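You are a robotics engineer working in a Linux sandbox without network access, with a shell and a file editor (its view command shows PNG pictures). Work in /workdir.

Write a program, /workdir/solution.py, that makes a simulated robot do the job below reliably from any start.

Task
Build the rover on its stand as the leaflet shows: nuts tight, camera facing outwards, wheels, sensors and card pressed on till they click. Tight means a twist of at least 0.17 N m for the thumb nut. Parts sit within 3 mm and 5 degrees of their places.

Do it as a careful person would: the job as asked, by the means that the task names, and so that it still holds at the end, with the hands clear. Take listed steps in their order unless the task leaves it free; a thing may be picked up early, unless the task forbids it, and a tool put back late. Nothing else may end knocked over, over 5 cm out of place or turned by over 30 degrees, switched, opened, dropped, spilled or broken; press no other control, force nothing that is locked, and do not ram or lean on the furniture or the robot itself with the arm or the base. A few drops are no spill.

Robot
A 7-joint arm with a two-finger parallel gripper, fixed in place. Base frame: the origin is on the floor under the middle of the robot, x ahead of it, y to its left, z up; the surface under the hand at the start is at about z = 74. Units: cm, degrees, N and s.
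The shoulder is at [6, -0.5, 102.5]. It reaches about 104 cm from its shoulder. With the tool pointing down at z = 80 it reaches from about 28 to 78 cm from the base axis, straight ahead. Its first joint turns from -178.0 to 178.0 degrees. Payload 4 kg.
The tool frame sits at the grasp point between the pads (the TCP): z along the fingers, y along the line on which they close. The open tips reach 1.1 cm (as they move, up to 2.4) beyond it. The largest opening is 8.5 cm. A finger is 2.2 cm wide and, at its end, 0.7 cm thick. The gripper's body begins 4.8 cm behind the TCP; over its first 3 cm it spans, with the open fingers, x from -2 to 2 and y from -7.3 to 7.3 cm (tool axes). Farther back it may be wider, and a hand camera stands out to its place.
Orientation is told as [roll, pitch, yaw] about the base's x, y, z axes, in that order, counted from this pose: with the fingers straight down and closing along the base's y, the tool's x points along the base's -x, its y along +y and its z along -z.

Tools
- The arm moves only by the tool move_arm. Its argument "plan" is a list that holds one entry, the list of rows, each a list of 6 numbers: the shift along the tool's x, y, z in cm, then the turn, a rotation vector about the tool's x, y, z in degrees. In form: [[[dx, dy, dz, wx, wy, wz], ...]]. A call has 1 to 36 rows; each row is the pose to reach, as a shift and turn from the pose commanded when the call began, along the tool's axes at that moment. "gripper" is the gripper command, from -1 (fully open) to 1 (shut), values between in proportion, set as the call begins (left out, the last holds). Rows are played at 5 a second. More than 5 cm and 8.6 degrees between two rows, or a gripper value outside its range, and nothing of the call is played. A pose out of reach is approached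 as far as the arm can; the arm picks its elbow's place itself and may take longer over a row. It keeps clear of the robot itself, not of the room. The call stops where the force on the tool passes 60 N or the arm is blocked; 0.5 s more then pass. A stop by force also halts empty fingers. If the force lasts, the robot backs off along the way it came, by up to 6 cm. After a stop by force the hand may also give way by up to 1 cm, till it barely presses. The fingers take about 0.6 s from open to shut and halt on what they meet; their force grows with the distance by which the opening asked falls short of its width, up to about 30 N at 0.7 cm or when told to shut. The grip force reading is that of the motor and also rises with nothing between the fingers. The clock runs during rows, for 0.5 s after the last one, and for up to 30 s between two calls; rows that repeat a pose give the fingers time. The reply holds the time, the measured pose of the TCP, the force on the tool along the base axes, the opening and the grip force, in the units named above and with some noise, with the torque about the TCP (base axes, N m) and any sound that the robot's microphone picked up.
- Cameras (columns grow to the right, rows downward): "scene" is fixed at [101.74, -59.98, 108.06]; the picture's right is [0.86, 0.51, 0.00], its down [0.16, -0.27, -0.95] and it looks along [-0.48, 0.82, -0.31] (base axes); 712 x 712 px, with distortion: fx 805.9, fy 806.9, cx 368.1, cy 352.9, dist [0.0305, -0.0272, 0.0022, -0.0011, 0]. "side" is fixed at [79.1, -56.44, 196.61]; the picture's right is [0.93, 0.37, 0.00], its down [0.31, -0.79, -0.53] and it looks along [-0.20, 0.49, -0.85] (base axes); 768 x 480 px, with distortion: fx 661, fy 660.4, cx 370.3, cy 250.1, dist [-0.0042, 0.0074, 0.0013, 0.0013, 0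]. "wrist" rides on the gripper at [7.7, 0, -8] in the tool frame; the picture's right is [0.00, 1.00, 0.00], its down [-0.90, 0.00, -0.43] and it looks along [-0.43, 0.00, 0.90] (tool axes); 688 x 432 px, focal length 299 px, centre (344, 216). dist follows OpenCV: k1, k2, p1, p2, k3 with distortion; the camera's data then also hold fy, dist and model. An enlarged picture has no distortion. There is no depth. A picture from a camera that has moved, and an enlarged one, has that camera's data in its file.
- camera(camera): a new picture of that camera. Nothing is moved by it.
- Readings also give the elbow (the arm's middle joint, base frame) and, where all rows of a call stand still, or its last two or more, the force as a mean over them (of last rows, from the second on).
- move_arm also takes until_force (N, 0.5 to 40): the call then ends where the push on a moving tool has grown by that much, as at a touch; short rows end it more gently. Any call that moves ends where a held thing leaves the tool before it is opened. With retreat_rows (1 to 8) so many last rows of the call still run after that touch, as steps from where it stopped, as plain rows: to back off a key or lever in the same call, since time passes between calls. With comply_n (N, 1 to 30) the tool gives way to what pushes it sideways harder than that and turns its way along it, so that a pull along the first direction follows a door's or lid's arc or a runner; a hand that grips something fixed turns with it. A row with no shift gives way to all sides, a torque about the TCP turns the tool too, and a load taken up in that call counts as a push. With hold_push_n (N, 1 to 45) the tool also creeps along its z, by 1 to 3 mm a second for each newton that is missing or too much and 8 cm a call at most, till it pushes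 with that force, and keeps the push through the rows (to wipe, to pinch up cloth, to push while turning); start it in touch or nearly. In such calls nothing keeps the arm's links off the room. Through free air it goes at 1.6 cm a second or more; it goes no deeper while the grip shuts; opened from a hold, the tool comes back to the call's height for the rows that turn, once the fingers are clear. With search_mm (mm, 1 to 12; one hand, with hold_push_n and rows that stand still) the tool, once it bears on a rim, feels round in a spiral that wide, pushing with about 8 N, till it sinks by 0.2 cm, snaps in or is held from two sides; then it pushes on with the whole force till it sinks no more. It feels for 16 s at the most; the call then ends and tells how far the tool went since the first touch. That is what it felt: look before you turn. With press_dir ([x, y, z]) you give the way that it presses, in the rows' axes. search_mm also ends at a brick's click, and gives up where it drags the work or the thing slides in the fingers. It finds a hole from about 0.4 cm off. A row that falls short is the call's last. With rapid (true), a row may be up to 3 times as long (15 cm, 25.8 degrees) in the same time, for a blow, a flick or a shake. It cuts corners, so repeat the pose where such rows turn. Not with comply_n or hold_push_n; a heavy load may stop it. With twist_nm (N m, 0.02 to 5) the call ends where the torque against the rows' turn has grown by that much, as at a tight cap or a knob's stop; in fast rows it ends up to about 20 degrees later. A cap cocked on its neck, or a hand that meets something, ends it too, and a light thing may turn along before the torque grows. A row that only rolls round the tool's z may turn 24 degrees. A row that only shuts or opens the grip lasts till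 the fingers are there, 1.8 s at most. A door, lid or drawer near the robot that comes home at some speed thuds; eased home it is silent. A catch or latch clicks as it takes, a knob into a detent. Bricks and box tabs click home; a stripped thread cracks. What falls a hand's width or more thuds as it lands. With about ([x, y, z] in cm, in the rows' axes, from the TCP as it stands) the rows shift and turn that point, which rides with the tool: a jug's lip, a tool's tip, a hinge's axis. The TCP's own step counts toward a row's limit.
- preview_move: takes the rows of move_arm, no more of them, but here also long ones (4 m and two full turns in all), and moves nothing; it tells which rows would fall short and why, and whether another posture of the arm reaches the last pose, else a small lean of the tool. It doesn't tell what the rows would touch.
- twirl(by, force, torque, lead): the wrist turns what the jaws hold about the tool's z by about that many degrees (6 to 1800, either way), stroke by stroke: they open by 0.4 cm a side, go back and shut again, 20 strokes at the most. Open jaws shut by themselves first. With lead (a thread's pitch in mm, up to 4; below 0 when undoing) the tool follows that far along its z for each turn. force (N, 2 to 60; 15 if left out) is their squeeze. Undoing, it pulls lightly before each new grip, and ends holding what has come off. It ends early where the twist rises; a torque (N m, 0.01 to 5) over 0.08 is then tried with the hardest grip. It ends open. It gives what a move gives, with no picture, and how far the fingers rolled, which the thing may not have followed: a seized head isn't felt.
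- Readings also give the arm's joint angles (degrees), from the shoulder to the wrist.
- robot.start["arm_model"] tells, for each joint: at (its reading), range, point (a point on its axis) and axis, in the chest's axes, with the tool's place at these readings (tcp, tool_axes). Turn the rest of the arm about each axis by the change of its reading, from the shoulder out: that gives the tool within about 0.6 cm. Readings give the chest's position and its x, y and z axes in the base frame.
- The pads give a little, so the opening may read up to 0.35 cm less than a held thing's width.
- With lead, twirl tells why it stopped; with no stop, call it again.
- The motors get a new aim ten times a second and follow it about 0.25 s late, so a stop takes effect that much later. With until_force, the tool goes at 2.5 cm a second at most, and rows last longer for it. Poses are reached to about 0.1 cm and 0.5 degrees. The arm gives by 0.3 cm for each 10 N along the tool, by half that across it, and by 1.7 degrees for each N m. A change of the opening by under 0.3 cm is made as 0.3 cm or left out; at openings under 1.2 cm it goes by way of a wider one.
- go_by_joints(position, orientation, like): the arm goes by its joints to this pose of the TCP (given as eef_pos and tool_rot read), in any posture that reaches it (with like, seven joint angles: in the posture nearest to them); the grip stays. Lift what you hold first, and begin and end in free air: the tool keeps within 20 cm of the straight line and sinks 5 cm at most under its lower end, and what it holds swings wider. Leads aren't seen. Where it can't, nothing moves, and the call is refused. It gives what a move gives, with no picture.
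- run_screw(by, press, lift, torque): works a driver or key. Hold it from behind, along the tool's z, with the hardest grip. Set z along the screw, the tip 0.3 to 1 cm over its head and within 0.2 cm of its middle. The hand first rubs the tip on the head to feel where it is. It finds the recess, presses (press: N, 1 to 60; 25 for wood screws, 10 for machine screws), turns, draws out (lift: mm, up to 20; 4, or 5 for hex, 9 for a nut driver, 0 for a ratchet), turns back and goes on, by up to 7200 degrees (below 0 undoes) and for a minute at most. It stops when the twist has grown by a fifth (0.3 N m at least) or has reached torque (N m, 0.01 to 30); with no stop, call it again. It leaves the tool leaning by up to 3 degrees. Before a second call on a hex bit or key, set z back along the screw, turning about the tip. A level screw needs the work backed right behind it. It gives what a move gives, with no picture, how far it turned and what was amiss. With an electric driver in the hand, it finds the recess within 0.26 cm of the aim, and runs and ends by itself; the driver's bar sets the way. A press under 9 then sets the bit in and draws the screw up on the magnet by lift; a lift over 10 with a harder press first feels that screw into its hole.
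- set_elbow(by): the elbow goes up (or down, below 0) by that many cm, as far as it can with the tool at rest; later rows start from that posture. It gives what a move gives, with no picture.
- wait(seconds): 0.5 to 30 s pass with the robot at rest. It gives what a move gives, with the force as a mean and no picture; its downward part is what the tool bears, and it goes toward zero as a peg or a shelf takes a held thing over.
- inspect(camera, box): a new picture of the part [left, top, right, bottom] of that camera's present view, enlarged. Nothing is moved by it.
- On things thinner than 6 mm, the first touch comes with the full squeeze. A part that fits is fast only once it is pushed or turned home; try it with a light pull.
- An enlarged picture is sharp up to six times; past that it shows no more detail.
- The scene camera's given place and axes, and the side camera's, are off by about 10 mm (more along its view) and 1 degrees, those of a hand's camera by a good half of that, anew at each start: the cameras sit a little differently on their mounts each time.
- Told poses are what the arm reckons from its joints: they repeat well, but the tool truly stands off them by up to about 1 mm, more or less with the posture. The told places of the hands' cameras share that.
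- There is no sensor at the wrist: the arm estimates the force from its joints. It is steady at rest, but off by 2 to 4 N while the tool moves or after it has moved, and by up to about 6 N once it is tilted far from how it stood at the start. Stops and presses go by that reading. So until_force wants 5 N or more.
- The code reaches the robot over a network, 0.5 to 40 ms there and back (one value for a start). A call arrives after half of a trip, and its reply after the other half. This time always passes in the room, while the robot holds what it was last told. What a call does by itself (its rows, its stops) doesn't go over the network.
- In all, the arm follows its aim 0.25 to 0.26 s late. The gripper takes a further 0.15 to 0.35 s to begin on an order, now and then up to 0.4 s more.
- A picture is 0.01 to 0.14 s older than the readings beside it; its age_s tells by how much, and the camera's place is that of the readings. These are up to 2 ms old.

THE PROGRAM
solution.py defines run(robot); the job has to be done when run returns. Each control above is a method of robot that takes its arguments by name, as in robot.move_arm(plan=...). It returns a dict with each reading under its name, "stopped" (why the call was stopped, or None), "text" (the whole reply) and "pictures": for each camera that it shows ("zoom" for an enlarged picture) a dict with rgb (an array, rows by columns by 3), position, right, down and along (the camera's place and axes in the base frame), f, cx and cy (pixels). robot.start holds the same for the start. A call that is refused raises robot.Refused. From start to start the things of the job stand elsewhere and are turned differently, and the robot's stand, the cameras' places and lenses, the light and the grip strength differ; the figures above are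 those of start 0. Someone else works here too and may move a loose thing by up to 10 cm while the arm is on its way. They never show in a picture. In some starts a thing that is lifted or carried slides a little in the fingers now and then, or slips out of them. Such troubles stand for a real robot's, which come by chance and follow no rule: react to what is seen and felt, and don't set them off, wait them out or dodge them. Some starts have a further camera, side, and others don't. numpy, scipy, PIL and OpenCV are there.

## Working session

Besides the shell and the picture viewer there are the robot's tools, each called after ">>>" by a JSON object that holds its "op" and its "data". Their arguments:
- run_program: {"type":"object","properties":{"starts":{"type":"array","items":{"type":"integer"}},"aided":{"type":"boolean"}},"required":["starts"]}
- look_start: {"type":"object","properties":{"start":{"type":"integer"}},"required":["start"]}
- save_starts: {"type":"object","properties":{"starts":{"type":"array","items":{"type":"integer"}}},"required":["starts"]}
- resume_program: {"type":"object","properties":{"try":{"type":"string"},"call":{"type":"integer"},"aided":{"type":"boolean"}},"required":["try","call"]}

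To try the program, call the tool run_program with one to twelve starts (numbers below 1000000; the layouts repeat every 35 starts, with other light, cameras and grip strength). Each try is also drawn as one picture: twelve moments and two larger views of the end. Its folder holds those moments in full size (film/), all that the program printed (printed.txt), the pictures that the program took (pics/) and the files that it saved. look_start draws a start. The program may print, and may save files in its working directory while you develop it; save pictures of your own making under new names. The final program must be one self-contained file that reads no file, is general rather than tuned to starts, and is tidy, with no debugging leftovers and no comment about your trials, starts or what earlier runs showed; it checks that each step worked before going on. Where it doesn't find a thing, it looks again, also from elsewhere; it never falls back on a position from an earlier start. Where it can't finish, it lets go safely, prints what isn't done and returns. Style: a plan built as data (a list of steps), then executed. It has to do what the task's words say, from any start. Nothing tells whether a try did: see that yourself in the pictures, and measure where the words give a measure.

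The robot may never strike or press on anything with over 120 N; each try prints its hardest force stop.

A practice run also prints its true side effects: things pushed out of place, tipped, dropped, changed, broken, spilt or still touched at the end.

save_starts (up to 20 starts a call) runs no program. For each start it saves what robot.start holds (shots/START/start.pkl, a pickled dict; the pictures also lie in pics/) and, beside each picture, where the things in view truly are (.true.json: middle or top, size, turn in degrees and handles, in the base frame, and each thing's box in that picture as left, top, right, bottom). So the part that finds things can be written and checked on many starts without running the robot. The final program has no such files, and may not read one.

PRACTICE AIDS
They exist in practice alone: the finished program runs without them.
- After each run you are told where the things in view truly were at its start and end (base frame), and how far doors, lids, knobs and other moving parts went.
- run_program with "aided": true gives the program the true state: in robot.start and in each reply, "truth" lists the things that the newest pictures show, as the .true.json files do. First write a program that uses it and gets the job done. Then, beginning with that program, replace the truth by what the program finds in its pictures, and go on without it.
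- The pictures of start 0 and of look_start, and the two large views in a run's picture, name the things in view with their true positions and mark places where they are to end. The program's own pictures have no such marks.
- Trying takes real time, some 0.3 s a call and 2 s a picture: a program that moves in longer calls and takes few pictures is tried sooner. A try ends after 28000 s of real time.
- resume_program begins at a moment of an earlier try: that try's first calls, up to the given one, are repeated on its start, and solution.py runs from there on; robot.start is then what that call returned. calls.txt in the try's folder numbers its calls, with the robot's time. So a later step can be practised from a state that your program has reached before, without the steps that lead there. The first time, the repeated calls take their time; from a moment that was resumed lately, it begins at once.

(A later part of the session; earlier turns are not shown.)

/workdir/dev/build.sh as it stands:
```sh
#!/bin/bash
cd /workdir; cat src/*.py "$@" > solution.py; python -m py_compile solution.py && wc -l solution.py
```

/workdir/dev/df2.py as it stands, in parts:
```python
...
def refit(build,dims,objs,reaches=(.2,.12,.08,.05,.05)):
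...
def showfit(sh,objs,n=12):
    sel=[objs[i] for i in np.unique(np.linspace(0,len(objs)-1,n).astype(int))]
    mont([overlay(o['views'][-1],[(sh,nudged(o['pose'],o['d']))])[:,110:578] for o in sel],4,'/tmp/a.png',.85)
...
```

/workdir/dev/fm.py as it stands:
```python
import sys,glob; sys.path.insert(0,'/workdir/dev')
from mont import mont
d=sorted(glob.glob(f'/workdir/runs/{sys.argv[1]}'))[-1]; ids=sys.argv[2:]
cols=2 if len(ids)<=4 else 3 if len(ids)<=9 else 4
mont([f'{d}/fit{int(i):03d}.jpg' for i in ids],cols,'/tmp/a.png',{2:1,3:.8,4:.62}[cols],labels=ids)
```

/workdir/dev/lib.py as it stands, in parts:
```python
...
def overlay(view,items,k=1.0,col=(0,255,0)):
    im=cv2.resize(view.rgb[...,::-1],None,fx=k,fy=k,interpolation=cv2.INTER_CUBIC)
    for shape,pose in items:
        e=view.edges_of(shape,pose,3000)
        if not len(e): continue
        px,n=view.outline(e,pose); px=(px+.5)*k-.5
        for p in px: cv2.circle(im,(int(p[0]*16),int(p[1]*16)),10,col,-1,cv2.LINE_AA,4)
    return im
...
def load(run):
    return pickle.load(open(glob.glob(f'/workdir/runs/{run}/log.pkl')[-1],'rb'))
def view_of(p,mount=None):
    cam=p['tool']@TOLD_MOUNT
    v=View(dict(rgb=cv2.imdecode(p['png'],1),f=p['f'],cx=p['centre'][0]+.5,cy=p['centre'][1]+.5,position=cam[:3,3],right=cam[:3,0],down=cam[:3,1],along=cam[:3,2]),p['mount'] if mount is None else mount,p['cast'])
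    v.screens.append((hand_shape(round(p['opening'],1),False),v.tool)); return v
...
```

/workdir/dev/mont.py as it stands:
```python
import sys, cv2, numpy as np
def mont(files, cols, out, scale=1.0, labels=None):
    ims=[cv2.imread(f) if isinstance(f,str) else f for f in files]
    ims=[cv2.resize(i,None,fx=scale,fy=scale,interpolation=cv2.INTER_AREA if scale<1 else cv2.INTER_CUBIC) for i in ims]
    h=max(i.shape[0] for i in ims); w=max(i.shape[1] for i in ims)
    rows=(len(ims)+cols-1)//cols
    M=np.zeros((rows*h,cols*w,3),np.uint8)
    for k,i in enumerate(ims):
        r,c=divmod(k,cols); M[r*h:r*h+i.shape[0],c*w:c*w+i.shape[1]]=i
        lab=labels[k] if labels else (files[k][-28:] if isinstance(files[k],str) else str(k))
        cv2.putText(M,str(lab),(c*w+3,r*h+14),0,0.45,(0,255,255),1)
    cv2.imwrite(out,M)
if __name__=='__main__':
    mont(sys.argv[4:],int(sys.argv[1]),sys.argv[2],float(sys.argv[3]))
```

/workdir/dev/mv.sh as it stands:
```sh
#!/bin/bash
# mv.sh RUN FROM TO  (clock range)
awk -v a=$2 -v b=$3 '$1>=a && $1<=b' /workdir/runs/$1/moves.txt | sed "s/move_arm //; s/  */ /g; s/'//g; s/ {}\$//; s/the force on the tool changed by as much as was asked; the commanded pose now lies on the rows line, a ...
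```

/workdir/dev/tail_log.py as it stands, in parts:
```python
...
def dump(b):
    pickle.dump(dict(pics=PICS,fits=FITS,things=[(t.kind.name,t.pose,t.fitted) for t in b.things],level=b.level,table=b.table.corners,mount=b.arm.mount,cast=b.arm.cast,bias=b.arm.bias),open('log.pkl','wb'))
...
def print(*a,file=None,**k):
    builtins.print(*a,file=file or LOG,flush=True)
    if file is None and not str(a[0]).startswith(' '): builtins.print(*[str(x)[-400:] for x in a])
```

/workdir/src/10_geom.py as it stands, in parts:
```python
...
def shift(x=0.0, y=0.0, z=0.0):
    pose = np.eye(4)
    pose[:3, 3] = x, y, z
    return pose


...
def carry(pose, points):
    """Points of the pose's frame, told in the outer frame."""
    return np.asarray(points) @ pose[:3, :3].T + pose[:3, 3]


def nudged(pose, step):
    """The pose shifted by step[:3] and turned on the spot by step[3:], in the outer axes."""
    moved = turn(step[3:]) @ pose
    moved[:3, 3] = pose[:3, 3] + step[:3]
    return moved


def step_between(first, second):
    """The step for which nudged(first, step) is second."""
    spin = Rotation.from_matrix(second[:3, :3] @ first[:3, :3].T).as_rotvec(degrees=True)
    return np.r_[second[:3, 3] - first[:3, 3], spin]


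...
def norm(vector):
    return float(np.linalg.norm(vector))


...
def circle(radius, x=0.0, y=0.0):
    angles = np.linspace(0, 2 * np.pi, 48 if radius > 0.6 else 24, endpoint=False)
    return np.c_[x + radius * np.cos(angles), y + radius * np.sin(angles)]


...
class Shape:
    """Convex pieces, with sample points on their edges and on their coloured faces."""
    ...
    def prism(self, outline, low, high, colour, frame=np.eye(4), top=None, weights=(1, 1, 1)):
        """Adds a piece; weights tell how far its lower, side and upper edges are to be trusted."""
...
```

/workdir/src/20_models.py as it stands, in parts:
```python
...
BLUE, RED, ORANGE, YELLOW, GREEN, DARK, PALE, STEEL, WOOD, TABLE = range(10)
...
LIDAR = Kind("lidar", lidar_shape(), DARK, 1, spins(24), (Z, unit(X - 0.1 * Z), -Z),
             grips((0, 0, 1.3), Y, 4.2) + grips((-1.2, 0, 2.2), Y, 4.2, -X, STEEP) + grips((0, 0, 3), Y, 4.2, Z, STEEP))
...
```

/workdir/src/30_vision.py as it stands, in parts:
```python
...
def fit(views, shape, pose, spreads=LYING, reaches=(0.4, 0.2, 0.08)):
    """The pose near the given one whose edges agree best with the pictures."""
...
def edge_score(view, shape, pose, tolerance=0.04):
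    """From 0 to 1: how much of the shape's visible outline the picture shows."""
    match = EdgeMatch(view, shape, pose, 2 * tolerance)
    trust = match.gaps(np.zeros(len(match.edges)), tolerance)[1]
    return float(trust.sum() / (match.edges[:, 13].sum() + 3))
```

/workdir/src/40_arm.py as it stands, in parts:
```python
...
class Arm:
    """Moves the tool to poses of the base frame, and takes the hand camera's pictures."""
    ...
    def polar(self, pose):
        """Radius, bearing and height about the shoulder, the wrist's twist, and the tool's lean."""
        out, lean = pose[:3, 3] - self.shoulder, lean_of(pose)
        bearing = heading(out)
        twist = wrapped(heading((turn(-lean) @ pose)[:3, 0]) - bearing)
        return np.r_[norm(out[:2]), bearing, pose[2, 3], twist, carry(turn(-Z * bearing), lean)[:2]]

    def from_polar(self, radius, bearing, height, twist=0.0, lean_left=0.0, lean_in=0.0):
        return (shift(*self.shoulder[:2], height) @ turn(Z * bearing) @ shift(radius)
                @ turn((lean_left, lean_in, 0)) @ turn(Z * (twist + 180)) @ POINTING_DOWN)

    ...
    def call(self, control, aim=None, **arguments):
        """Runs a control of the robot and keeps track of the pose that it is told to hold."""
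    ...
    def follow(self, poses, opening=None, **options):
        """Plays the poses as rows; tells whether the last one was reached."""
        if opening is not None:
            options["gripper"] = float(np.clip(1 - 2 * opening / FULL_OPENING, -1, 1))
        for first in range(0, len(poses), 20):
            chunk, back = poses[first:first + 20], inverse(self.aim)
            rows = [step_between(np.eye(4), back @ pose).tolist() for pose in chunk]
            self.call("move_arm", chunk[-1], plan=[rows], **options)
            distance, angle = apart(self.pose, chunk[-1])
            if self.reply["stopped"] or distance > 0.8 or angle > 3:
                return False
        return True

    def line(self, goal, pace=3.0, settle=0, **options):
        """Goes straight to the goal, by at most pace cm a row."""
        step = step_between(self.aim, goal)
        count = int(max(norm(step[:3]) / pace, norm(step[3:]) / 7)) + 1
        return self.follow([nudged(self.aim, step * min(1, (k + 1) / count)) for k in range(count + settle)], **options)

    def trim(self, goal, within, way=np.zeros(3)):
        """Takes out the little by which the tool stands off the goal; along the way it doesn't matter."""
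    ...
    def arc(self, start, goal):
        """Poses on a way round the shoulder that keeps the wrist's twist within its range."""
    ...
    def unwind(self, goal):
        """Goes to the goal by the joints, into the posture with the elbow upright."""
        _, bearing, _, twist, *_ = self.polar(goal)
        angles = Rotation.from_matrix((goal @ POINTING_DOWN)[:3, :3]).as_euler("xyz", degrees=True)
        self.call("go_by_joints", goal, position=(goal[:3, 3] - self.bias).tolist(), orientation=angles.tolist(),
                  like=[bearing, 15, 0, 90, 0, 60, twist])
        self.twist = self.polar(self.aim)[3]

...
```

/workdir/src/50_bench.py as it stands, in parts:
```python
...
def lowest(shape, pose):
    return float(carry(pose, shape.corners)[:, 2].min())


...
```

View /tmp/a.png

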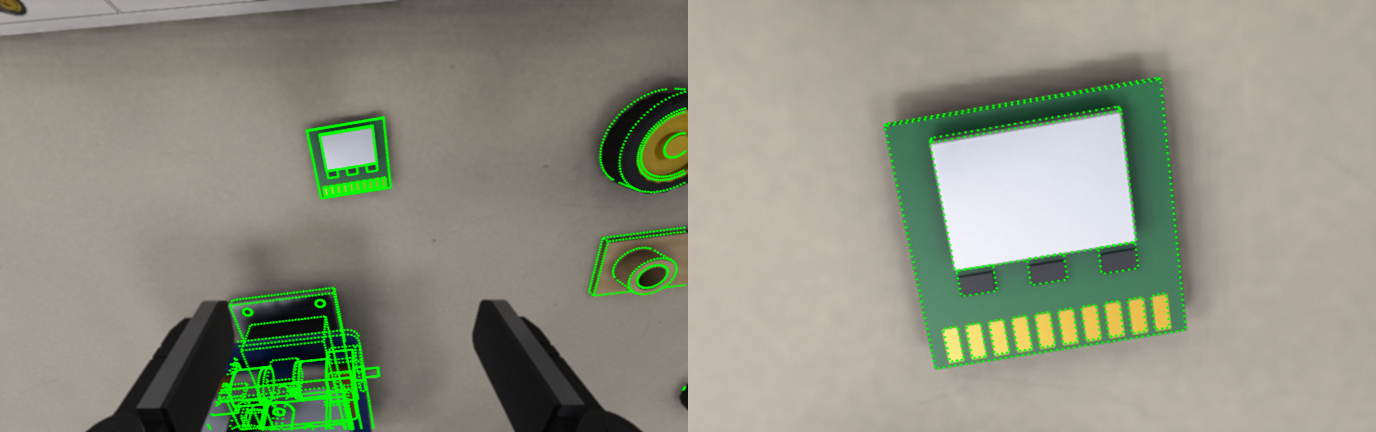

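```bash
cd /workdir; df -h . | tail -1; du -sh runs; cat > /tmp/exp.py <<'E'
import pickle
def run(robot):
    np.set_printoptions(precision=2,suppress=True,linewidth=200)
    arm=Arm(robot); b0=arm.polar(arm.pose)[1]
    for g in (arm.from_polar(42,b0,118,0,0,-38),arm.from_polar(42,b0+10,118,0,0,-38),arm.from_polar(46,b0,112,-60,0,0),arm.from_polar(42,b0,118,0,0,-38),arm.from_polar(42,b0+40,118,0,0,-38)):
        try: arm.unwind(g); print('ok',arm.reply['joint angles'])
        except Trouble as e: print(e)
    out=[]
    for r,bear,tw,ll,li in ((48,25,20,0,15),(52,38,-160,0,-15),(45,30,100,15,0),(56,33,-70,-15,0),(50,20,10,0,0),(47,42,-100,45,0),(55,28,80,-45,0),(43,35,40,0,0)):
        home=arm.from_polar(r,bear,92,tw,ll,li)
        for method in 'abcd':
            arm.follow(arm.arc(arm.aim,shift(1,1,5)@home)); arm.line(shift(z=4)@home); arm.line(shift(z=1.4)@home,1.5,settle=1)
            errs=[]
            def note(z): errs.append(step_between(shift(z=z)@home,arm.pose))
            note(1.4)
            if method=='a':
                for z in (0.9,0.5,0.25,0,-0.25):
                    arm.line(shift(z=z)@home,0.15,until_force=6); note(z)
            if method in 'bd':
                off=np.zeros(6)
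                for z in (0.9,0.5,0.25,0,-0.25):
                    if method=='d' or z>=0: off[:2]-=(0.5 if method=='b' else 0.3)*errs[-1][:2]*(z<0.8)
                    arm.line(nudged(shift(z=z)@home,off),0.15,until_force=6); note(z)
            if method=='c':
                arm.line(shift(z=.25)@home,0.4,until_force=6); note(.25); note(.25); arm.trim(shift(z=.25)@home,0.04,-Z); note(.25)
                for z in (0,-0.25):
                    arm.line(shift(z=z)@home,0.15,until_force=6); note(z)
                arm.call('set_elbow',by=0.01) if 0 else None
            out.append((method,np.array(errs)))
            if method=='c': arm.unwind(shift(z=3)@home)
    pickle.dump(out,open('out.pkl','wb'))
    for m in 'abcd':
        E=np.array([e for k,e in out if k==m]); print(m,np.sqrt((E[:,:,:2]**2).sum(2).mean(0)).round(3).tolist(),np.linalg.norm(E[:,:,:2],axis=2).max(0))
E
bash dev/build.sh /tmp/exp.py; cd dev; python - <<'E'
from mont import mont
mont([f'../shots/{n}/pics/000_wrist.png' for n in (1004,72,46,1009)],4,'/tmp/a.png',.55)
E
```

```text
/dev/vda        252G  3.6G   78G   5% /
1.8G	runs
1575 solution.py
```

>>> {"op": "run_program", "data": {"starts": [46]}}

```text
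start 46: the program ran to its end; ended at 297 s after 264 calls; force stops 0; side effects: none; picture: runs/025_start46/film.png
truly, at the start (base frame, cm): rover chassis middle [29.3, 36.5, 77.2], turned -40.0 degrees; gear motor middle [61.5, 11.3, 75.1], turned -40.0 degrees; gear motor middle [51.0, 4.9, 75.1], turned -9.0 degrees; gear motor middle [52.2, 12.1, 75.1], turned -45.0 degrees; gear motor middle [59.5, 5.3, 75.1], turned -51.0 degrees; battery pack middle [10.3, 44.8, 75.1], turned -44.0 degrees; motor clamp middle [45.6, 49.0, 74.6], turned 91.0 degrees; deck spacer middle [78.1, 3.6, 74.9], turned 4.0 degrees; motor clamp middle [35.7, 24.9, 74.6], turned -85.0 degrees; deck spacer middle [61.7, 25.7, 74.9], turned 17.0 degrees; rover deck middle [30.8, 63.4, 74.8], turned 80.0 degrees; rover wheel middle [73.9, -3.1, 74.9], turned -162.0 degrees; rover wheel middle [71.1, -13.4, 74.9], turned 72.0 degrees; rover wheel middle [58.0, 36.2, 74.9], turned 130.0 degrees; rover wheel middle [53.0, 21.6, 74.9], turned 53.0 degrees; thumb nut middle [69.7, 31.5, 74.6], turned -16.0 degrees
truly, at the end (base frame, cm): rover chassis middle [29.3, 36.5, 77.2], turned -40.0 degrees; gear motor middle [61.5, 11.3, 75.1], turned -40.0 degrees; gear motor middle [51.0, 4.9, 75.1], turned -9.0 degrees; gear motor middle [52.2, 12.1, 75.1], turned -45.0 degrees; gear motor middle [59.5, 5.3, 75.1], turned -51.0 degrees; battery pack middle [10.3, 44.8, 75.1], turned -44.0 degrees; motor clamp middle [45.6, 49.0, 74.6], turned 91.0 degrees; deck spacer middle [78.1, 3.6, 74.9], turned 4.0 degrees; motor clamp middle [35.7, 24.9, 74.6], turned -85.0 degrees; deck spacer middle [61.7, 25.7, 74.9], turned 17.0 degrees; rover deck middle [30.8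, 63.4, 74.8], turned 80.0 degrees; rover wheel middle [73.9, -3.1, 74.9], turned -162.0 degrees; rover wheel middle [71.1, -13.4, 74.9], turned 72.0 degrees; rover wheel middle [58.0, 36.2, 74.9], turned 130.0 degrees; rover wheel middle [53.0, 21.6, 74.9], turned 53.0 degrees; thumb nut middle [69.7, 31.5, 74.6], turned -16.0 degrees
go_by_joints was refused: it found no way there; nothing moved
ok [-13.9, -11.4, -0.6, 103.8, -0.9, 49.8, 0.9]
ok [-20.6, 20.2, 3.5, 68.0, -1.4, 91.9, -58.7]
go_by_joints was refused: it found no way there; nothing moved
ok [9.2, -11.5, -5.7, 103.8, -3.6, 49.8, 3.7]
a [0.039, 0.036, 0.032, 0.04, 0.037, 0.051] [0.05 0.05 0.05 0.08 0.07 0.09]
b [0.048, 0.042, 0.035, 0.03, 0.043, 0.047] [0.08 0.07 0.08 0.05 0.06 0.07]
c [0.039, 0.044, 0.044, 0.029, 0.037, 0.046] [0.06 0.06 0.06 0.04 0.05 0.08]
d [0.034, 0.041, 0.041, 0.045, 0.027, 0.037] [0.06 0.05 0.06 0.07 0.04 0.06]
```

View /tmp/a.png

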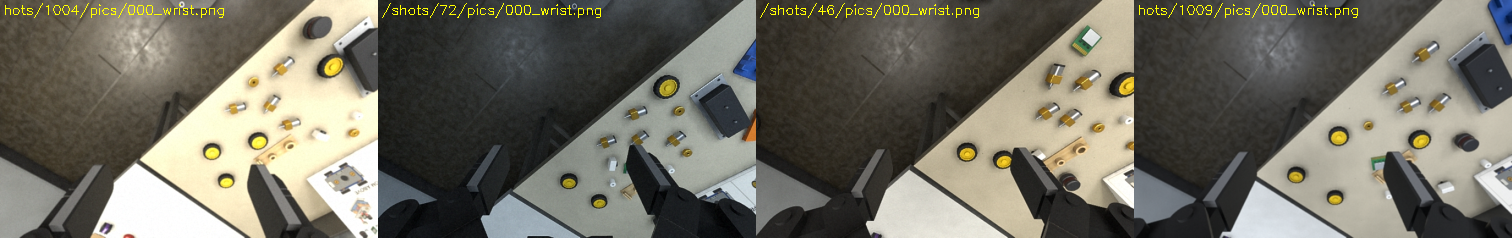

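```bash
cd /workdir; for r in 70 47 87 75; do grep -B1 "search_mm" runs/022_start$r/moves.txt | grep -v "^--" | sed "s/move_arm //; s/  */ /g; s/'//g; s/: the force on the tool changed by as much as was asked; the commanded pose now lies on the rows line, as far along as the tool got//; s/ j \[[^]]*\]//; s/{plan: 2, hold_push_n.*stopped in row 2: /SEARCH /; s/the commanded pose is now the measured one//" | awk -v r=$r '{ if (r!=75 && r!=87 || $1>800) print r, $0}' | cut -c1-170; done | grep -v "^70 [345]"; grep -A6 "== 1[345]" runs/022_start47/log.txt runs/022_start70/log.txt -h | cut -c1-100 | grep -v "take\|pick"; grep -h "lay " runs/021*/log.txt 2>/dev/null | awk '{print $2, $NF}' | sort | uniq -c
```

```text
70 651.2 enter {plan: 20, until_force: 6} err [ 0.01 -0.03 1.17 0.15 -0.01 -0.18] F [-1.2, 1.1, 0.7] w 1.68 35.8 {stopped: "stopped in row 15"}
70 659.8 enter SEARCH it sank and bears again, or is held from two sides; , the tool went since the first touch: [-0.15, 0.02, 0.01]}
70 1048.1 enter {plan: 8, until_force: 6} err [-0.03 0.01 1.05 0.14 -0.14 -0.13] F [-1.8, -3.1, 0.3] w 2.41 33.4 {stopped: "stopped in row 3"}
70 1065.4 enter {plan: 2, hold_push_n: 9, search_mm: 2.5, press_dir: [-0.0, 0.0, 1.0]} err [ 0.21 -0.07 -0.31 0.35 0.64 -0.4 ] F [-3.6, 5.9, 8.2] w 2.41 34.5 {the tool we
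70 1332.4 enter {plan: 9, until_force: 6} err [-0.04 0. 0.8 -0.21 0.07 0.02] F [1.0, -1.1, 2.5] w 4.39 37.2 {stopped: "stopped in row 7"}
70 1337.4 enter SEARCH it sank and bears again, or is held from two sides; , the tool went since the first touch: [0.02, 0.09, -0.75], heard: snap}
70 1430.0 enter {plan: 10, until_force: 6} err [ 0.06 0.01 1.13 -0.22 0.08 -0.23] F [2.5, 0.0, 1.9] w 4.32 36.8 {stopped: "stopped in row 5"}
70 1432.8 enter SEARCH it sank and bears again, or is held from two sides; , the tool went since the first touch: [0.01, 0.0, -0.76]}
47 362.0 enter {plan: 11, until_force: 6} err [-0.15 0.11 1.71 -0.1 -0.13 0.31] F [-0.9, 0.7, 1.6] w 2.2 35.1 {stopped: "stopped in row 4"}
47 367.2 enter SEARCH it sank and bears again, or is held from two sides; , the tool went since the first touch: [0.42, -0.45, -0.8]}
47 417.1 enter {plan: 11, until_force: 6} err [ 0.11 -0.18 1.69 0.21 0.26 -0.09] F [0.4, 1.7, 1.0] w 2.2 33.5 {stopped: "stopped in row 3"}
47 428.4 enter SEARCH it sank and bears again, or is held from two sides; , the tool went since the first touch: [-0.07, -0.16, -0.6]}
47 480.1 enter {plan: 11, until_force: 6} err [-0.12 0.17 1.64 0.15 0.31 -0.15] F [-0.8, 0.3, 0.8] w 2.2 35.1 {stopped: "stopped in row 4"}
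47 484.8 enter SEARCH it sank and bears again, or is held from two sides; , the tool went since the first touch: [-0.03, -0.25, -0.55]}
47 500.5 enter {plan: 11, until_force: 6} err [-0.13 0.13 1.65 0.23 -0. 0.22] F [-1.5, -0.5, 1.8] w 2.2 34.8 {stopped: "stopped in row 4"}
47 505.1 enter SEARCH it sank and bears again, or is held from two sides; , the tool went since the first touch: [-0.12, -0.29, -0.53]}
47 516.9 enter {plan: 11, until_force: 6} err [-0.15 0.13 1.67 0.39 0.44 0.27] F [1.0, 1.3, 1.8] w 2.2 34.6 {stopped: "stopped in row 5"}
47 521.4 enter SEARCH it sank and bears again, or is held from two sides; , the tool went since the first touch: [-0.07, -0.38, -0.52]}
47 534.3 enter {plan: 11, until_force: 6} err [-0.1 0.08 1.65 0.27 0.04 -0.13] F [-0.7, 0.9, 1.6] w 2.2 34.9 {stopped: "stopped in row 4"}
47 537.8 enter SEARCH it sank and bears again, or is held from two sides; , the tool went since the first touch: [0.11, -0.15, -1.53]}
47 580.0 enter {plan: 11, until_force: 6} err [ 0.11 -0.15 1.62 0.04 0.13 -0.22] F [-0.4, 0.6, 0.8] w 2.2 34.9 {stopped: "stopped in row 5"}
47 590.5 enter SEARCH it sank and bears again, or is held from two sides; , the tool went since the first touch: [-0.19, 0.25, -1.39]}
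47 1375.6 enter {plan: 10, until_force: 6} err [ 0.01 -0.04 0.87 0. 0.39 -0.3 ] F [-1.5, 0.0, 0.8] w 4.32 34.5 {stopped: "stopped in row 7"}
47 1383.3 enter SEARCH it sank and bears again, or is held from two sides; , the tool went since the first touch: [0.07, -0.39, -0.87]}
87 908.7 enter {plan: 20, until_force: 6} err [ 0.04 0.03 2.52 -0.25 0.01 -0.03] F [-0.6, -0.6, 0.6] w 1.8 39.7 {stopped: "stopped in row 6"}
87 913.2 enter SEARCH it sank and bears again, or is held from two sides; , the tool went since the first touch: [0.0, -0.1, -2.89]}
87 1491.1 enter {plan: 10, until_force: 6} err [ 0.06 0.11 1.2 0.15 -0.16 0.09] F [-2.5, -1.5, -1.5] w 3.6 41.2 {stopped: "stopped in row 5"}
87 1508.8 enter {plan: 2, hold_push_n: 9, search_mm: 2.5, press_dir: [-0.01, 0.0, 1.0]} err [ 0.12 -0.15 -0.72 1.06 -0.36 -0.19] F [-0.2, 8.4, 6.2] w 3.6 40.8 {the tool w
 == 13 camera in its socket, facing outwards 1259.9
  [155] check_grasp camera p126 0.53 [-0.02 -0.07 -0.   -0.01  0.   -0.54]
  [156] line_up deck p127 0.70 [ 0.04 -0.02 -0.    0.   -0.    0.22]
    press True short -0.02 clicks 1 t 1291.7 lean 0
  [157] verify camera p128 0.71 [ 0.09 -0.06 -0.    0.   -0.   -0.34]
 == 14 card in its slot 1296.3
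  [164] check_grasp card p132 0.79 [ 0.04  0.    0.   -0.01 -0.01  0.04]
  [165] line_up deck p133 0.65 [ 0.03 -0.01  0.01  0.   -0.    0.4 ]
    press True short 0.02 clicks 1 t 1334.0 lean 45
  [166] verify card p134 0.77 [ 0.04 -0.02 -0.    0.    0.    0.99]
 == 15 lidar in its socket 1339.0
  [172] check_grasp lidar p138 0.44 [-0.15 -0.03  0.   -0.    0.01 -0.  ]
  [173] line_up deck p139 0.59 [ 0.04 -0.01 -0.    0.   -0.    0.28]
    press True short -0.31 clicks 1 t 1388.1 lean 15
  [174] verify lidar p140 0.60 [-0.09 -0.09 -0.26  1.76  4.52  0.  ]
--
 == 13 camera in its socket, facing outwards 1259.5
  [163] check_grasp camera p127 0.55 [-0.02 -0.01  0.    0.   -0.   -0.4 ]
  [164] line_up deck p128 0.74 [-0.02  0.01  0.01  0.    0.    0.66]
    press True short 0.08 clicks 1 t 1295.7 lean 0
  [165] verify camera p129 0.75 [ 0.02 -0.12  0.   -0.    0.    0.22]
 == 14 card in its slot 1300.4
  [170] check_grasp card p133 0.81 [ 0.03 -0.    0.    0.01  0.01  0.1 ]
  [171] line_up deck p134 0.60 [-0.04 -0.06 -0.02 -0.    0.    0.32]
    press True short -0.06 clicks 1 t 1341.7 lean 60
  [172] verify card p135 0.80 [ 0.   -0.   -0.07 -0.47 -0.39 -0.66]
 == 15 lidar in its socket 1347.8
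  [180] check_grasp lidar p139 0.47 [ 0.34 -0.   -0.37 -0.06  1.55  0.11]
  [185] check_grasp lidar p143 0.45 [-0.02 -0.05  0.   -0.36 -0.03  0.35]
      4 False 0
      9 False 15
      1 False 30
     25 True 0
      2 True 1
      1 True 12
     23 True 15
      2 True 2
      1 True 30
      1 True 4
```

```bash
cd /workdir/dev; python fm.py 022_start47 170 171 172 173 174 175; grep "\[17[0-5]\]" ../runs/022_start47/log.txt; bash mv.sh 022_start47 1340 1396 | cut -c1-150; grep -h "lidar" ../runs/02[12]_start*/log.txt ../runs/021_start41/printed.txt| grep "verify\|check" | cut -c1-100
```

```text
  [170] take lidar p136 0.66 [-0.26  0.06 -0.46  4.67  1.67  0.01]
  [171] pick lidar p137 0.52 [-0.05 -0.02 -0.   -0.81  1.45  0.14]
  [172] check_grasp lidar p138 0.44 [-0.15 -0.03  0.   -0.    0.01 -0.  ]
  [173] line_up deck p139 0.59 [ 0.04 -0.01 -0.    0.   -0.    0.28]
  [174] verify lidar p140 0.60 [-0.09 -0.09 -0.26  1.76  4.52  0.  ]
1343.3 travel {plan: 13} err [-0.02 -0.07 0. -0.51 -0.34 -0.32] F [-2.3, 0.2, 0.3] w 5.27 0.1
1345.1 grip {plan: 3, gripper: -1.0} err [-0.04 -0.07 -0.04 -0.51 -0.34 -0.42] F [-2.3, 0.2, 0.1] w 8.48 0.0
1349.6 travel {plan: 11} err [ 0.06 -0.1 0.01 -0.27 -0.25 -0.32] F [-1.0, -1.2, 1.2] w 8.48 0.1
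1351.3 grip {plan: 3, gripper: -0.18} err [ 0.05 -0.13 -0.04 -0.34 -0.18 -0.23] F [-1.1, -1.4, 1.3] w 5.0 0.0
1352.8 pick {plan: 1} err [ 0.01 -0.12 0.02 -0.36 -0.38 -0.45] F [-0.4, -0.5, 1.4] w 5.0 0.0
1355.8 pick {plan: 11, until_force: 6} err [ 0. -0.18 -0.11 -0.36 -0.38 -0.45] F [0.2, 1.2, 1.5] w 5.0 0.1
1356.9 trim {plan: 2} err [ 0.03 -0.03 0.09 0.06 0.2 0.21] F [-1.0, 0.6, 0.8] w 5.0 0.1
1358.0 trim {plan: 2} err [-0. 0.08 0.02 -0.06 0.15 0.34] F [-1.5, 0.5, 1.1] w 5.0 0.2
1359.8 grip {plan: 3, gripper: 0.27} err [-0.01 0.03 0.1 -0.15 -0.03 0.04] F [-2.1, 0.5, 1.9] w 4.36 34.9
1361.1 pick {plan: 3} err [ 0. 0.03 0.02 -0.08 0.04 0.04] F [0.6, -1.1, -0.2] w 4.36 34.6
1366.1 travel {plan: 20} err [ 0.01 0.02 -0. -0.28 0.15 -0.18] F [0.6, 0.3, -0.8] w 4.32 34.8
1367.2 travel {plan: 2} err [-0.03 0.1 0.07 -0.17 -0.16 -0.05] F [0.5, 0.7, 0.1] w 4.32 35.0
1369.1 travel {plan: 6} err [-0.05 0.05 -0.03 -0.26 -0.18 -0.05] F [-1.4, 0.3, -0.4] w 4.32 35.0
1371.2 line_up {plan: 3, until_force: 6} err [ 0.02 0.08 0.06 -0.13 -0.25 0.15] F [-0.3, 0.7, -0.6] w 4.32 35.1
1372.3 trim {plan: 2} err [-0. 0.09 0.02 -0.33 -0.33 0.26] F [-0.9, 0.0, 0.0] w 4.32 34.8
1373.4 trim {plan: 2} err [-0.02 0.1 -0.02 -0.2 0.04 -0.13] F [-0.8, 0.1, -0.2] w 4.32 34.8
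1375.6 enter {plan: 10, until_force: 6} err [ 0.01 -0.04 0.87 0. 0.39 -0.3 ] F [-1.5, 0.0, 0.8] w 4.32 34.5 {stopped: "stopped in row 7: FORCE"}
1383.3 enter {plan: 2, hold_push_n: 9, search_mm: 2.5, press_dir: [-0.26, -0.0, 0.97]} err [ 0.07 -0.38 -0.86 -1.01 -0.47 -0.05] F [-0.5, -1.0, 3.7] w
1384.8 enter {plan: 10, until_force: 6} err [0. 0. 1.49 0. 0. 0. ] F [-1.0, -0.4, 4.3] w 4.32 34.8 {stopped: "stopped in row 4: FORCE"}
1388.1 press {plan: 19, until_force: 28} err [-0.01 0.02 2.59 0.22 -0.04 0.08] F [-1.3, -1.5, 2.2] w 4.32 34.3 {stopped: "stopped in row 13: FORCE", h
1389.8 grip {plan: 3, gripper: -0.24} err [0. 0. 0. 0. 0. 0.] F [-0.9, -0.7, 1.3] w 5.33 0.1
1392.0 lift_off {plan: 7} err [ 0.01 0.01 0.03 -0. 0. -0.1 ] F [-1.2, 0.0, -1.2] w 5.33 0.0
1393.1 verify {plan: 2} err [ 0.06 -0.03 -0.06 -0.1 -0.03 -0. ] F [-1.0, 1.4, 0.2] w 5.33 0.1
  [148] check_grasp lidar p121 0.43 [-0.05 -0.02 -0.   -0.    0.01 -0.  ]
  [150] verify lidar p123 0.56 [ 0.01 -0.06  0.01 -2.7  -2.55 -0.  ]
  [172] check_grasp lidar p138 0.44 [-0.15 -0.03  0.   -0.    0.01 -0.  ]
  [174] verify lidar p140 0.60 [-0.09 -0.09 -0.26  1.76  4.52  0.  ]
  [180] check_grasp lidar p139 0.47 [ 0.34 -0.   -0.37 -0.06  1.55  0.11]
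  [185] check_grasp lidar p143 0.45 [-0.02 -0.05  0.   -0.36 -0.03  0.35]
  [187] verify lidar p145 0.55 [-0.24  0.12 -0.    0.   -0.    0.  ][ WARN:0@0.021] global loadsave.cpp:275 findDecoder imread_('/workdir/runs/022_start47/fit175.jpg'): can't open/read file: check file path/integrity
Traceback (most recent call last):
  File "/workdir/dev/fm.py", line 5, in <module>
    mont([f'{d}/fit{int(i):03d}.jpg' for i in ids],cols,'/tmp/a.png',{2:1,3:.8,4:.62}[cols],labels=ids)
    ~~~~^^^^^^^^^^^^^^^^^^^^^^^^^^^^^^^^^^^^^^^^^^^^^^^^^^^^^^^^^^^^^^^^^^^^^^^^^^^^^^^^^^^^^^^^^^^^^^^
  File "/workdir/dev/mont.py", line 4, in mont
    ims=[cv2.resize(i,None,fx=scale,fy=scale,interpolation=cv2.INTER_AREA if scale<1 else cv2.INTER_CUBIC) for i in ims]
         ~~~~~~~~~~^^^^^^^^^^^^^^^^^^^^^^^^^^^^^^^^^^^^^^^^^^^^^^^^^^^^^^^^^^^^^^^^^^^^^^^^^^^^^^^^^^^^^^^
cv2.error: OpenCV(4.12.0) /io/opencv/modules/imgproc/src/resize.cpp:4208: error: (-215:Assertion failed) !ssize.empty() in function 'resize'
```

View /tmp/a.png

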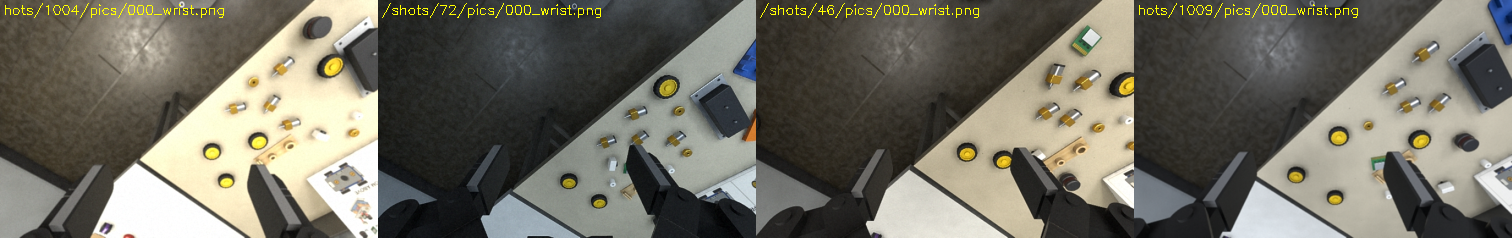

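```bash
cd /workdir/dev; cat df2.py; cat > t2.py <<'E'
from lib import *
ims=[]
for r,ids in (('022_start47',(170,172,174)),('022_start70',(178,180,187))):
    L=load(r)
    for i in ids:
        f=L['fits'][i]; v=view_of(L['pics'][f['pics'][-1]]); print(f['kind'],f['who'])
        v.rgb=(255*(v.rgb/255)**.55).astype(np.uint8)
        ims.append(overlay(v,[(LIDAR.shape,(v.tool if f['who']=='check_grasp' else np.eye(4))@f['after'])])[:,90:-90])
cv2.imwrite('/tmp/a.png',np.vstack([np.hstack(ims[:3]),np.hstack(ims[3:])]))
E
python t2.py
```

```text
from lib import *
def gather(name,runs,most=24):
    objs=[]
    for r in runs:
        L=load(r)
        for f in L['fits']:
            if f['kind']!=name or f['score']<0.3 and f['who']!='check_grasp' or f['who'] not in('pick','check_grasp','verify'): continue
            if name=='spacer' and r=='021_start36': continue
            vs=[view_of(L['pics'][i]) for i in f['pics']]; pose=f['after'].copy()
            if f['who']=='check_grasp':
                for v in vs: v.tool=np.eye(4); v.screens=[(v.screens[0][0],np.eye(4))]
                sp=(.3,.1,.1,.3,1,1)
            else:
                for v in vs: v.screens+=[(KIND[n].shape,q) for n,q in f['things'] if n in KIND and shown(v,Thing(KIND[n],q))]
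                sp=(1,1,.04,.1,.1,5)
                if abs(pose[2,2])>0.98:
                    up=np.sign(pose[2,2])*pose[:3,2]; pose=nudged(pose,np.r_[0,0,0,unit(np.cross(up,Z))*angle_between(up,Z)])
                    pose[2,3]+=(L['level']-lowest(KIND[name].shape,pose)+KIND[name].shape.corners[:,2].min()) if f['who']=='pick' else f['before'][2,3]-pose[2,3]
                else: sp=(1,1,.3,3,3,5)
            objs.append(dict(views=vs,pose=pose,sp=np.array(sp),d=np.zeros(6),who=f['who'],run=r))
    return [objs[i] for i in np.unique(np.linspace(0,len(objs)-1,most).astype(int))]
def refit(build,dims,objs,reaches=(.2,.12,.08,.05,.05)):
    for reach in reaches:
        sh=build(**dims); dP=[]
        for k in dims:
            s2=build(**{**dims,k:dims[k]+1e-6}); dP.append((s2.edges[:,:3]-sh.edges[:,:3])/1e-6 if len(s2.edges)==len(sh.edges) else 0*sh.edges[:,:3])
        dP=np.array(dP); sh.edges=np.c_[sh.edges,np.arange(len(sh.edges))]; nd=len(dims); dd=np.zeros(nd)
        for o in objs: o['m']=[EdgeMatch(v,sh,nudged(o['pose'],o['d']),reach) for v in o['views']]
        for tol in (.6,.4,.3):
            n=nd+6*len(objs); H=np.zeros((n,n)); g=np.zeros(n); H[range(nd),range(nd)]+=(3e5 if reach>.15 else 300)
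            for j,o in enumerate(objs):
                io=np.arange(nd+6*j,nd+6*j+6); H[io,io]+=1/o['sp']**2*30; g[io]-=o['d']/o['sp']**2*30
                for v,m in zip(o['views'],o['m']):
                    if m.edges.shape[1]<15 or len(m.edges)<2: continue
                    D=dP[:,m.edges[:,14].astype(int)]; C=inverse(v.camera)
                    def f(x): return ((v.pixels(carry(C@nudged(o['pose'],o['d']+x[nd:]),m.edges[:,:3]+np.tensordot(dd+x[:nd],D,1)))-m.origins)*m.across).sum(1)
                    b=f(np.zeros(nd+6)); J=np.stack([(f(e*1e-4)-b)/1e-4 for e in np.eye(nd+6)],1)
                    gp,w=m.gaps(b,reach*tol); w=w*.1; ii=np.r_[np.arange(nd),io]; H[np.ix_(ii,ii)]+=(J.T*w)@J; g[ii]+=(J.T*w)@gp
            x=np.linalg.solve(H,g); dd+=x[:nd]
            for j,o in enumerate(objs): o['d']=o['d']+x[nd+6*j:nd+6*j+6]
        for k,d in zip(dims,dd): dims[k]+=d
    sh=build(**dims); print(' '.join(f'{k}={v:.3f}' for k,v in dims.items()))
    for who in ('pick','check_grasp','verify'):
        print(who,[(round(edge_score(o['views'][-1],sh,nudged(o['pose'],o['d'])),2),round(float(o['d'][2]),2)) for o in objs if o['who']==who])
    return sh
def showfit(sh,objs,n=12):
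    sel=[objs[i] for i in np.unique(np.linspace(0,len(objs)-1,n).astype(int))]
    mont([overlay(o['views'][-1],[(sh,nudged(o['pose'],o['d']))])[:,110:578] for o in sel],4,'/tmp/a.png',.85)
RUNS=['010_start38','020_start38']+[f'021_start{s}' for s in (35,36,37,39,40,41)]
lidar take
lidar check_grasp
lidar verify
lidar take
lidar check_grasp
lidar verify
```

View /tmp/a.png

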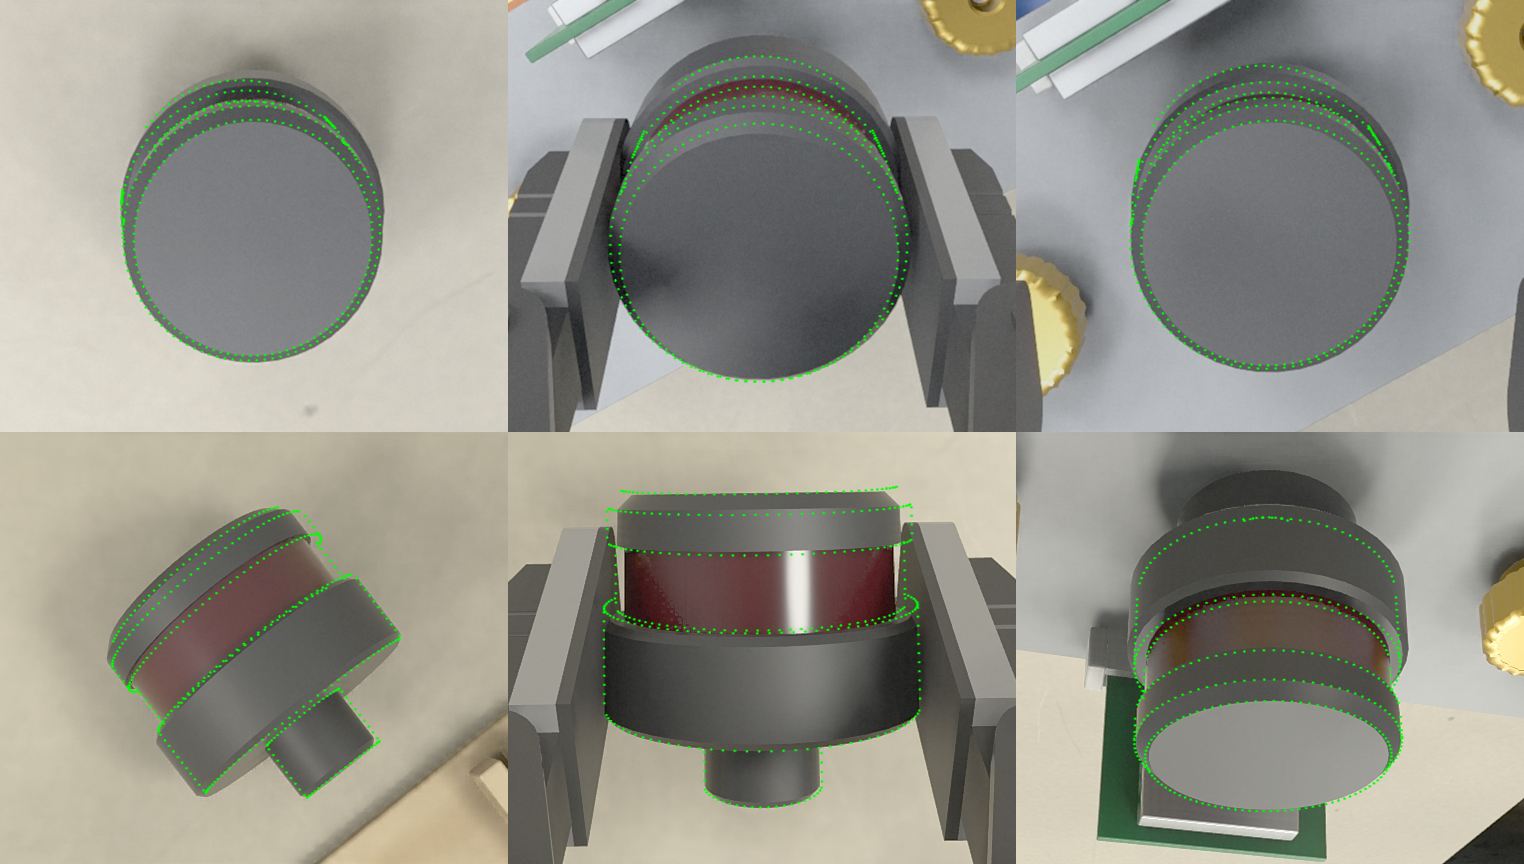

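```bash
cd /workdir/dev; cat > t2.py <<'E'
from df2 import *
def build(rs,h0,rb,h1,rc,h2,rw,h3,rt,h4,ru,h5):
    s=Shape(0.12).prism(circle(rs),0,h0,DARK).prism(circle(rb),h0,h1,DARK).prism(circle(rb),h1,h2,DARK,top=circle(rc),weights=(0,0,1))
    s.prism(circle(rw),h2,h3,DARK,weights=(1,1,0)).prism(circle(rt),h3,h4,DARK)
    return s.prism(circle(rt),h4,h5,DARK,top=circle(ru),weights=(0,0,1))
objs=[]
for r in ('022_start47','022_start70','021_start41','020_start38'):
    L=load(r)
    for f in L['fits']:
        if f['kind']!='lidar' or f['who'] not in('pick','check_grasp','verify'): continue
        vs=[view_of(L['pics'][i]) for i in f['pics']]; pose=f['after'].copy(); sp=(1,1,1,10,10,5)
        if f['who']=='check_grasp':
            for v in vs: v.tool=np.eye(4); v.screens=[(v.screens[0][0],np.eye(4))]
        elif pose[2,2]>0.98:
            pose=shift(*carry(pose,(0,0,2))[:2],L['level'] if f['who']=='pick' else L['level']+2.98+5.2+.45); sp=(1,1,.02 if f['who']=='pick' else .1,.1,.1,5)
        objs.append(dict(views=vs,pose=pose,sp=np.array(sp),d=np.zeros(6),who=f['who'],run=r,level=L['level']))
dims=dict(rs=.8,h0=1.2,rb=2.2,h1=2.6,rc=2.05,h2=2.75,rw=1.9,h3=3.7,rt=2.0,h4=4.1,ru=1.8,h5=4.3)
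sh=build(**dims)
for o in objs:
    c=[fit(o['views'],sh,shift(*d)@o['pose'],o['sp'],(.4,.2,.1)) for d in [(x,y,0) for x in(-.3,0,.3) for y in (-.3,0,.3)]]
    o['pose']=max(c,key=lambda p:sum(edge_score(v,sh,p,.06) for v in o['views']))
sh=refit(build,dims,objs,(.12,.12,.08,.08,.05,.05,.04))
for o in objs:
    for v in o['views']: v.rgb=(255*(v.rgb/255)**.55).astype(np.uint8)
    p=nudged(o['pose'],o['d']); print(o['run'],o['who'],round(lowest(sh,p)-o['level'],2),p[:3,2])
showfit(sh,objs)
E
python t2.py
```

```text
rs=0.792 h0=1.137 rb=2.201 h1=2.441 rc=2.103 h2=2.435 rw=1.911 h3=3.438 rt=2.014 h4=3.948 ru=1.818 h5=4.147
pick [(0.78, -0.0), (0.68, 0.4), (0.69, 0.48), (0.66, 0.0), (0.59, 0.0)]
check_grasp [(0.68, 0.01), (0.76, -0.26), (0.48, 0.07), (0.71, -0.04), (0.64, -0.04)]
verify [(0.77, 0.01), (0.71, 0.02), (0.76, -0.0), (0.64, 0.01)]
022_start47 pick -0.07 [0.001 0.001 1.   ]
022_start47 check_grasp -74.83 [ 0.183 -0.01  -0.983]
022_start47 verify 8.53 [-0.  0.  1.]
022_start70 pick -0.16 [ 0.711  0.695 -0.106]
022_start70 check_grasp -74.96 [0.857 0.002 0.515]
022_start70 pick -0.05 [-0.005 -0.993 -0.118]
022_start70 check_grasp -75.19 [-0.678 -0.009 -0.735]
022_start70 verify 8.54 [ 0.001 -0.     1.   ]
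021_start41 pick -0.06 [-0.  0.  1.]
021_start41 check_grasp -74.97 [ 0.074 -0.014 -0.997]
021_start41 verify 8.58 [-0.  0.  1.]
020_start38 pick -0.08 [ 0. -0.  1.]
020_start38 check_grasp -74.89 [ 0.605  0.032 -0.796]
020_start38 verify 8.54 [ 0. -0.  1.]
```

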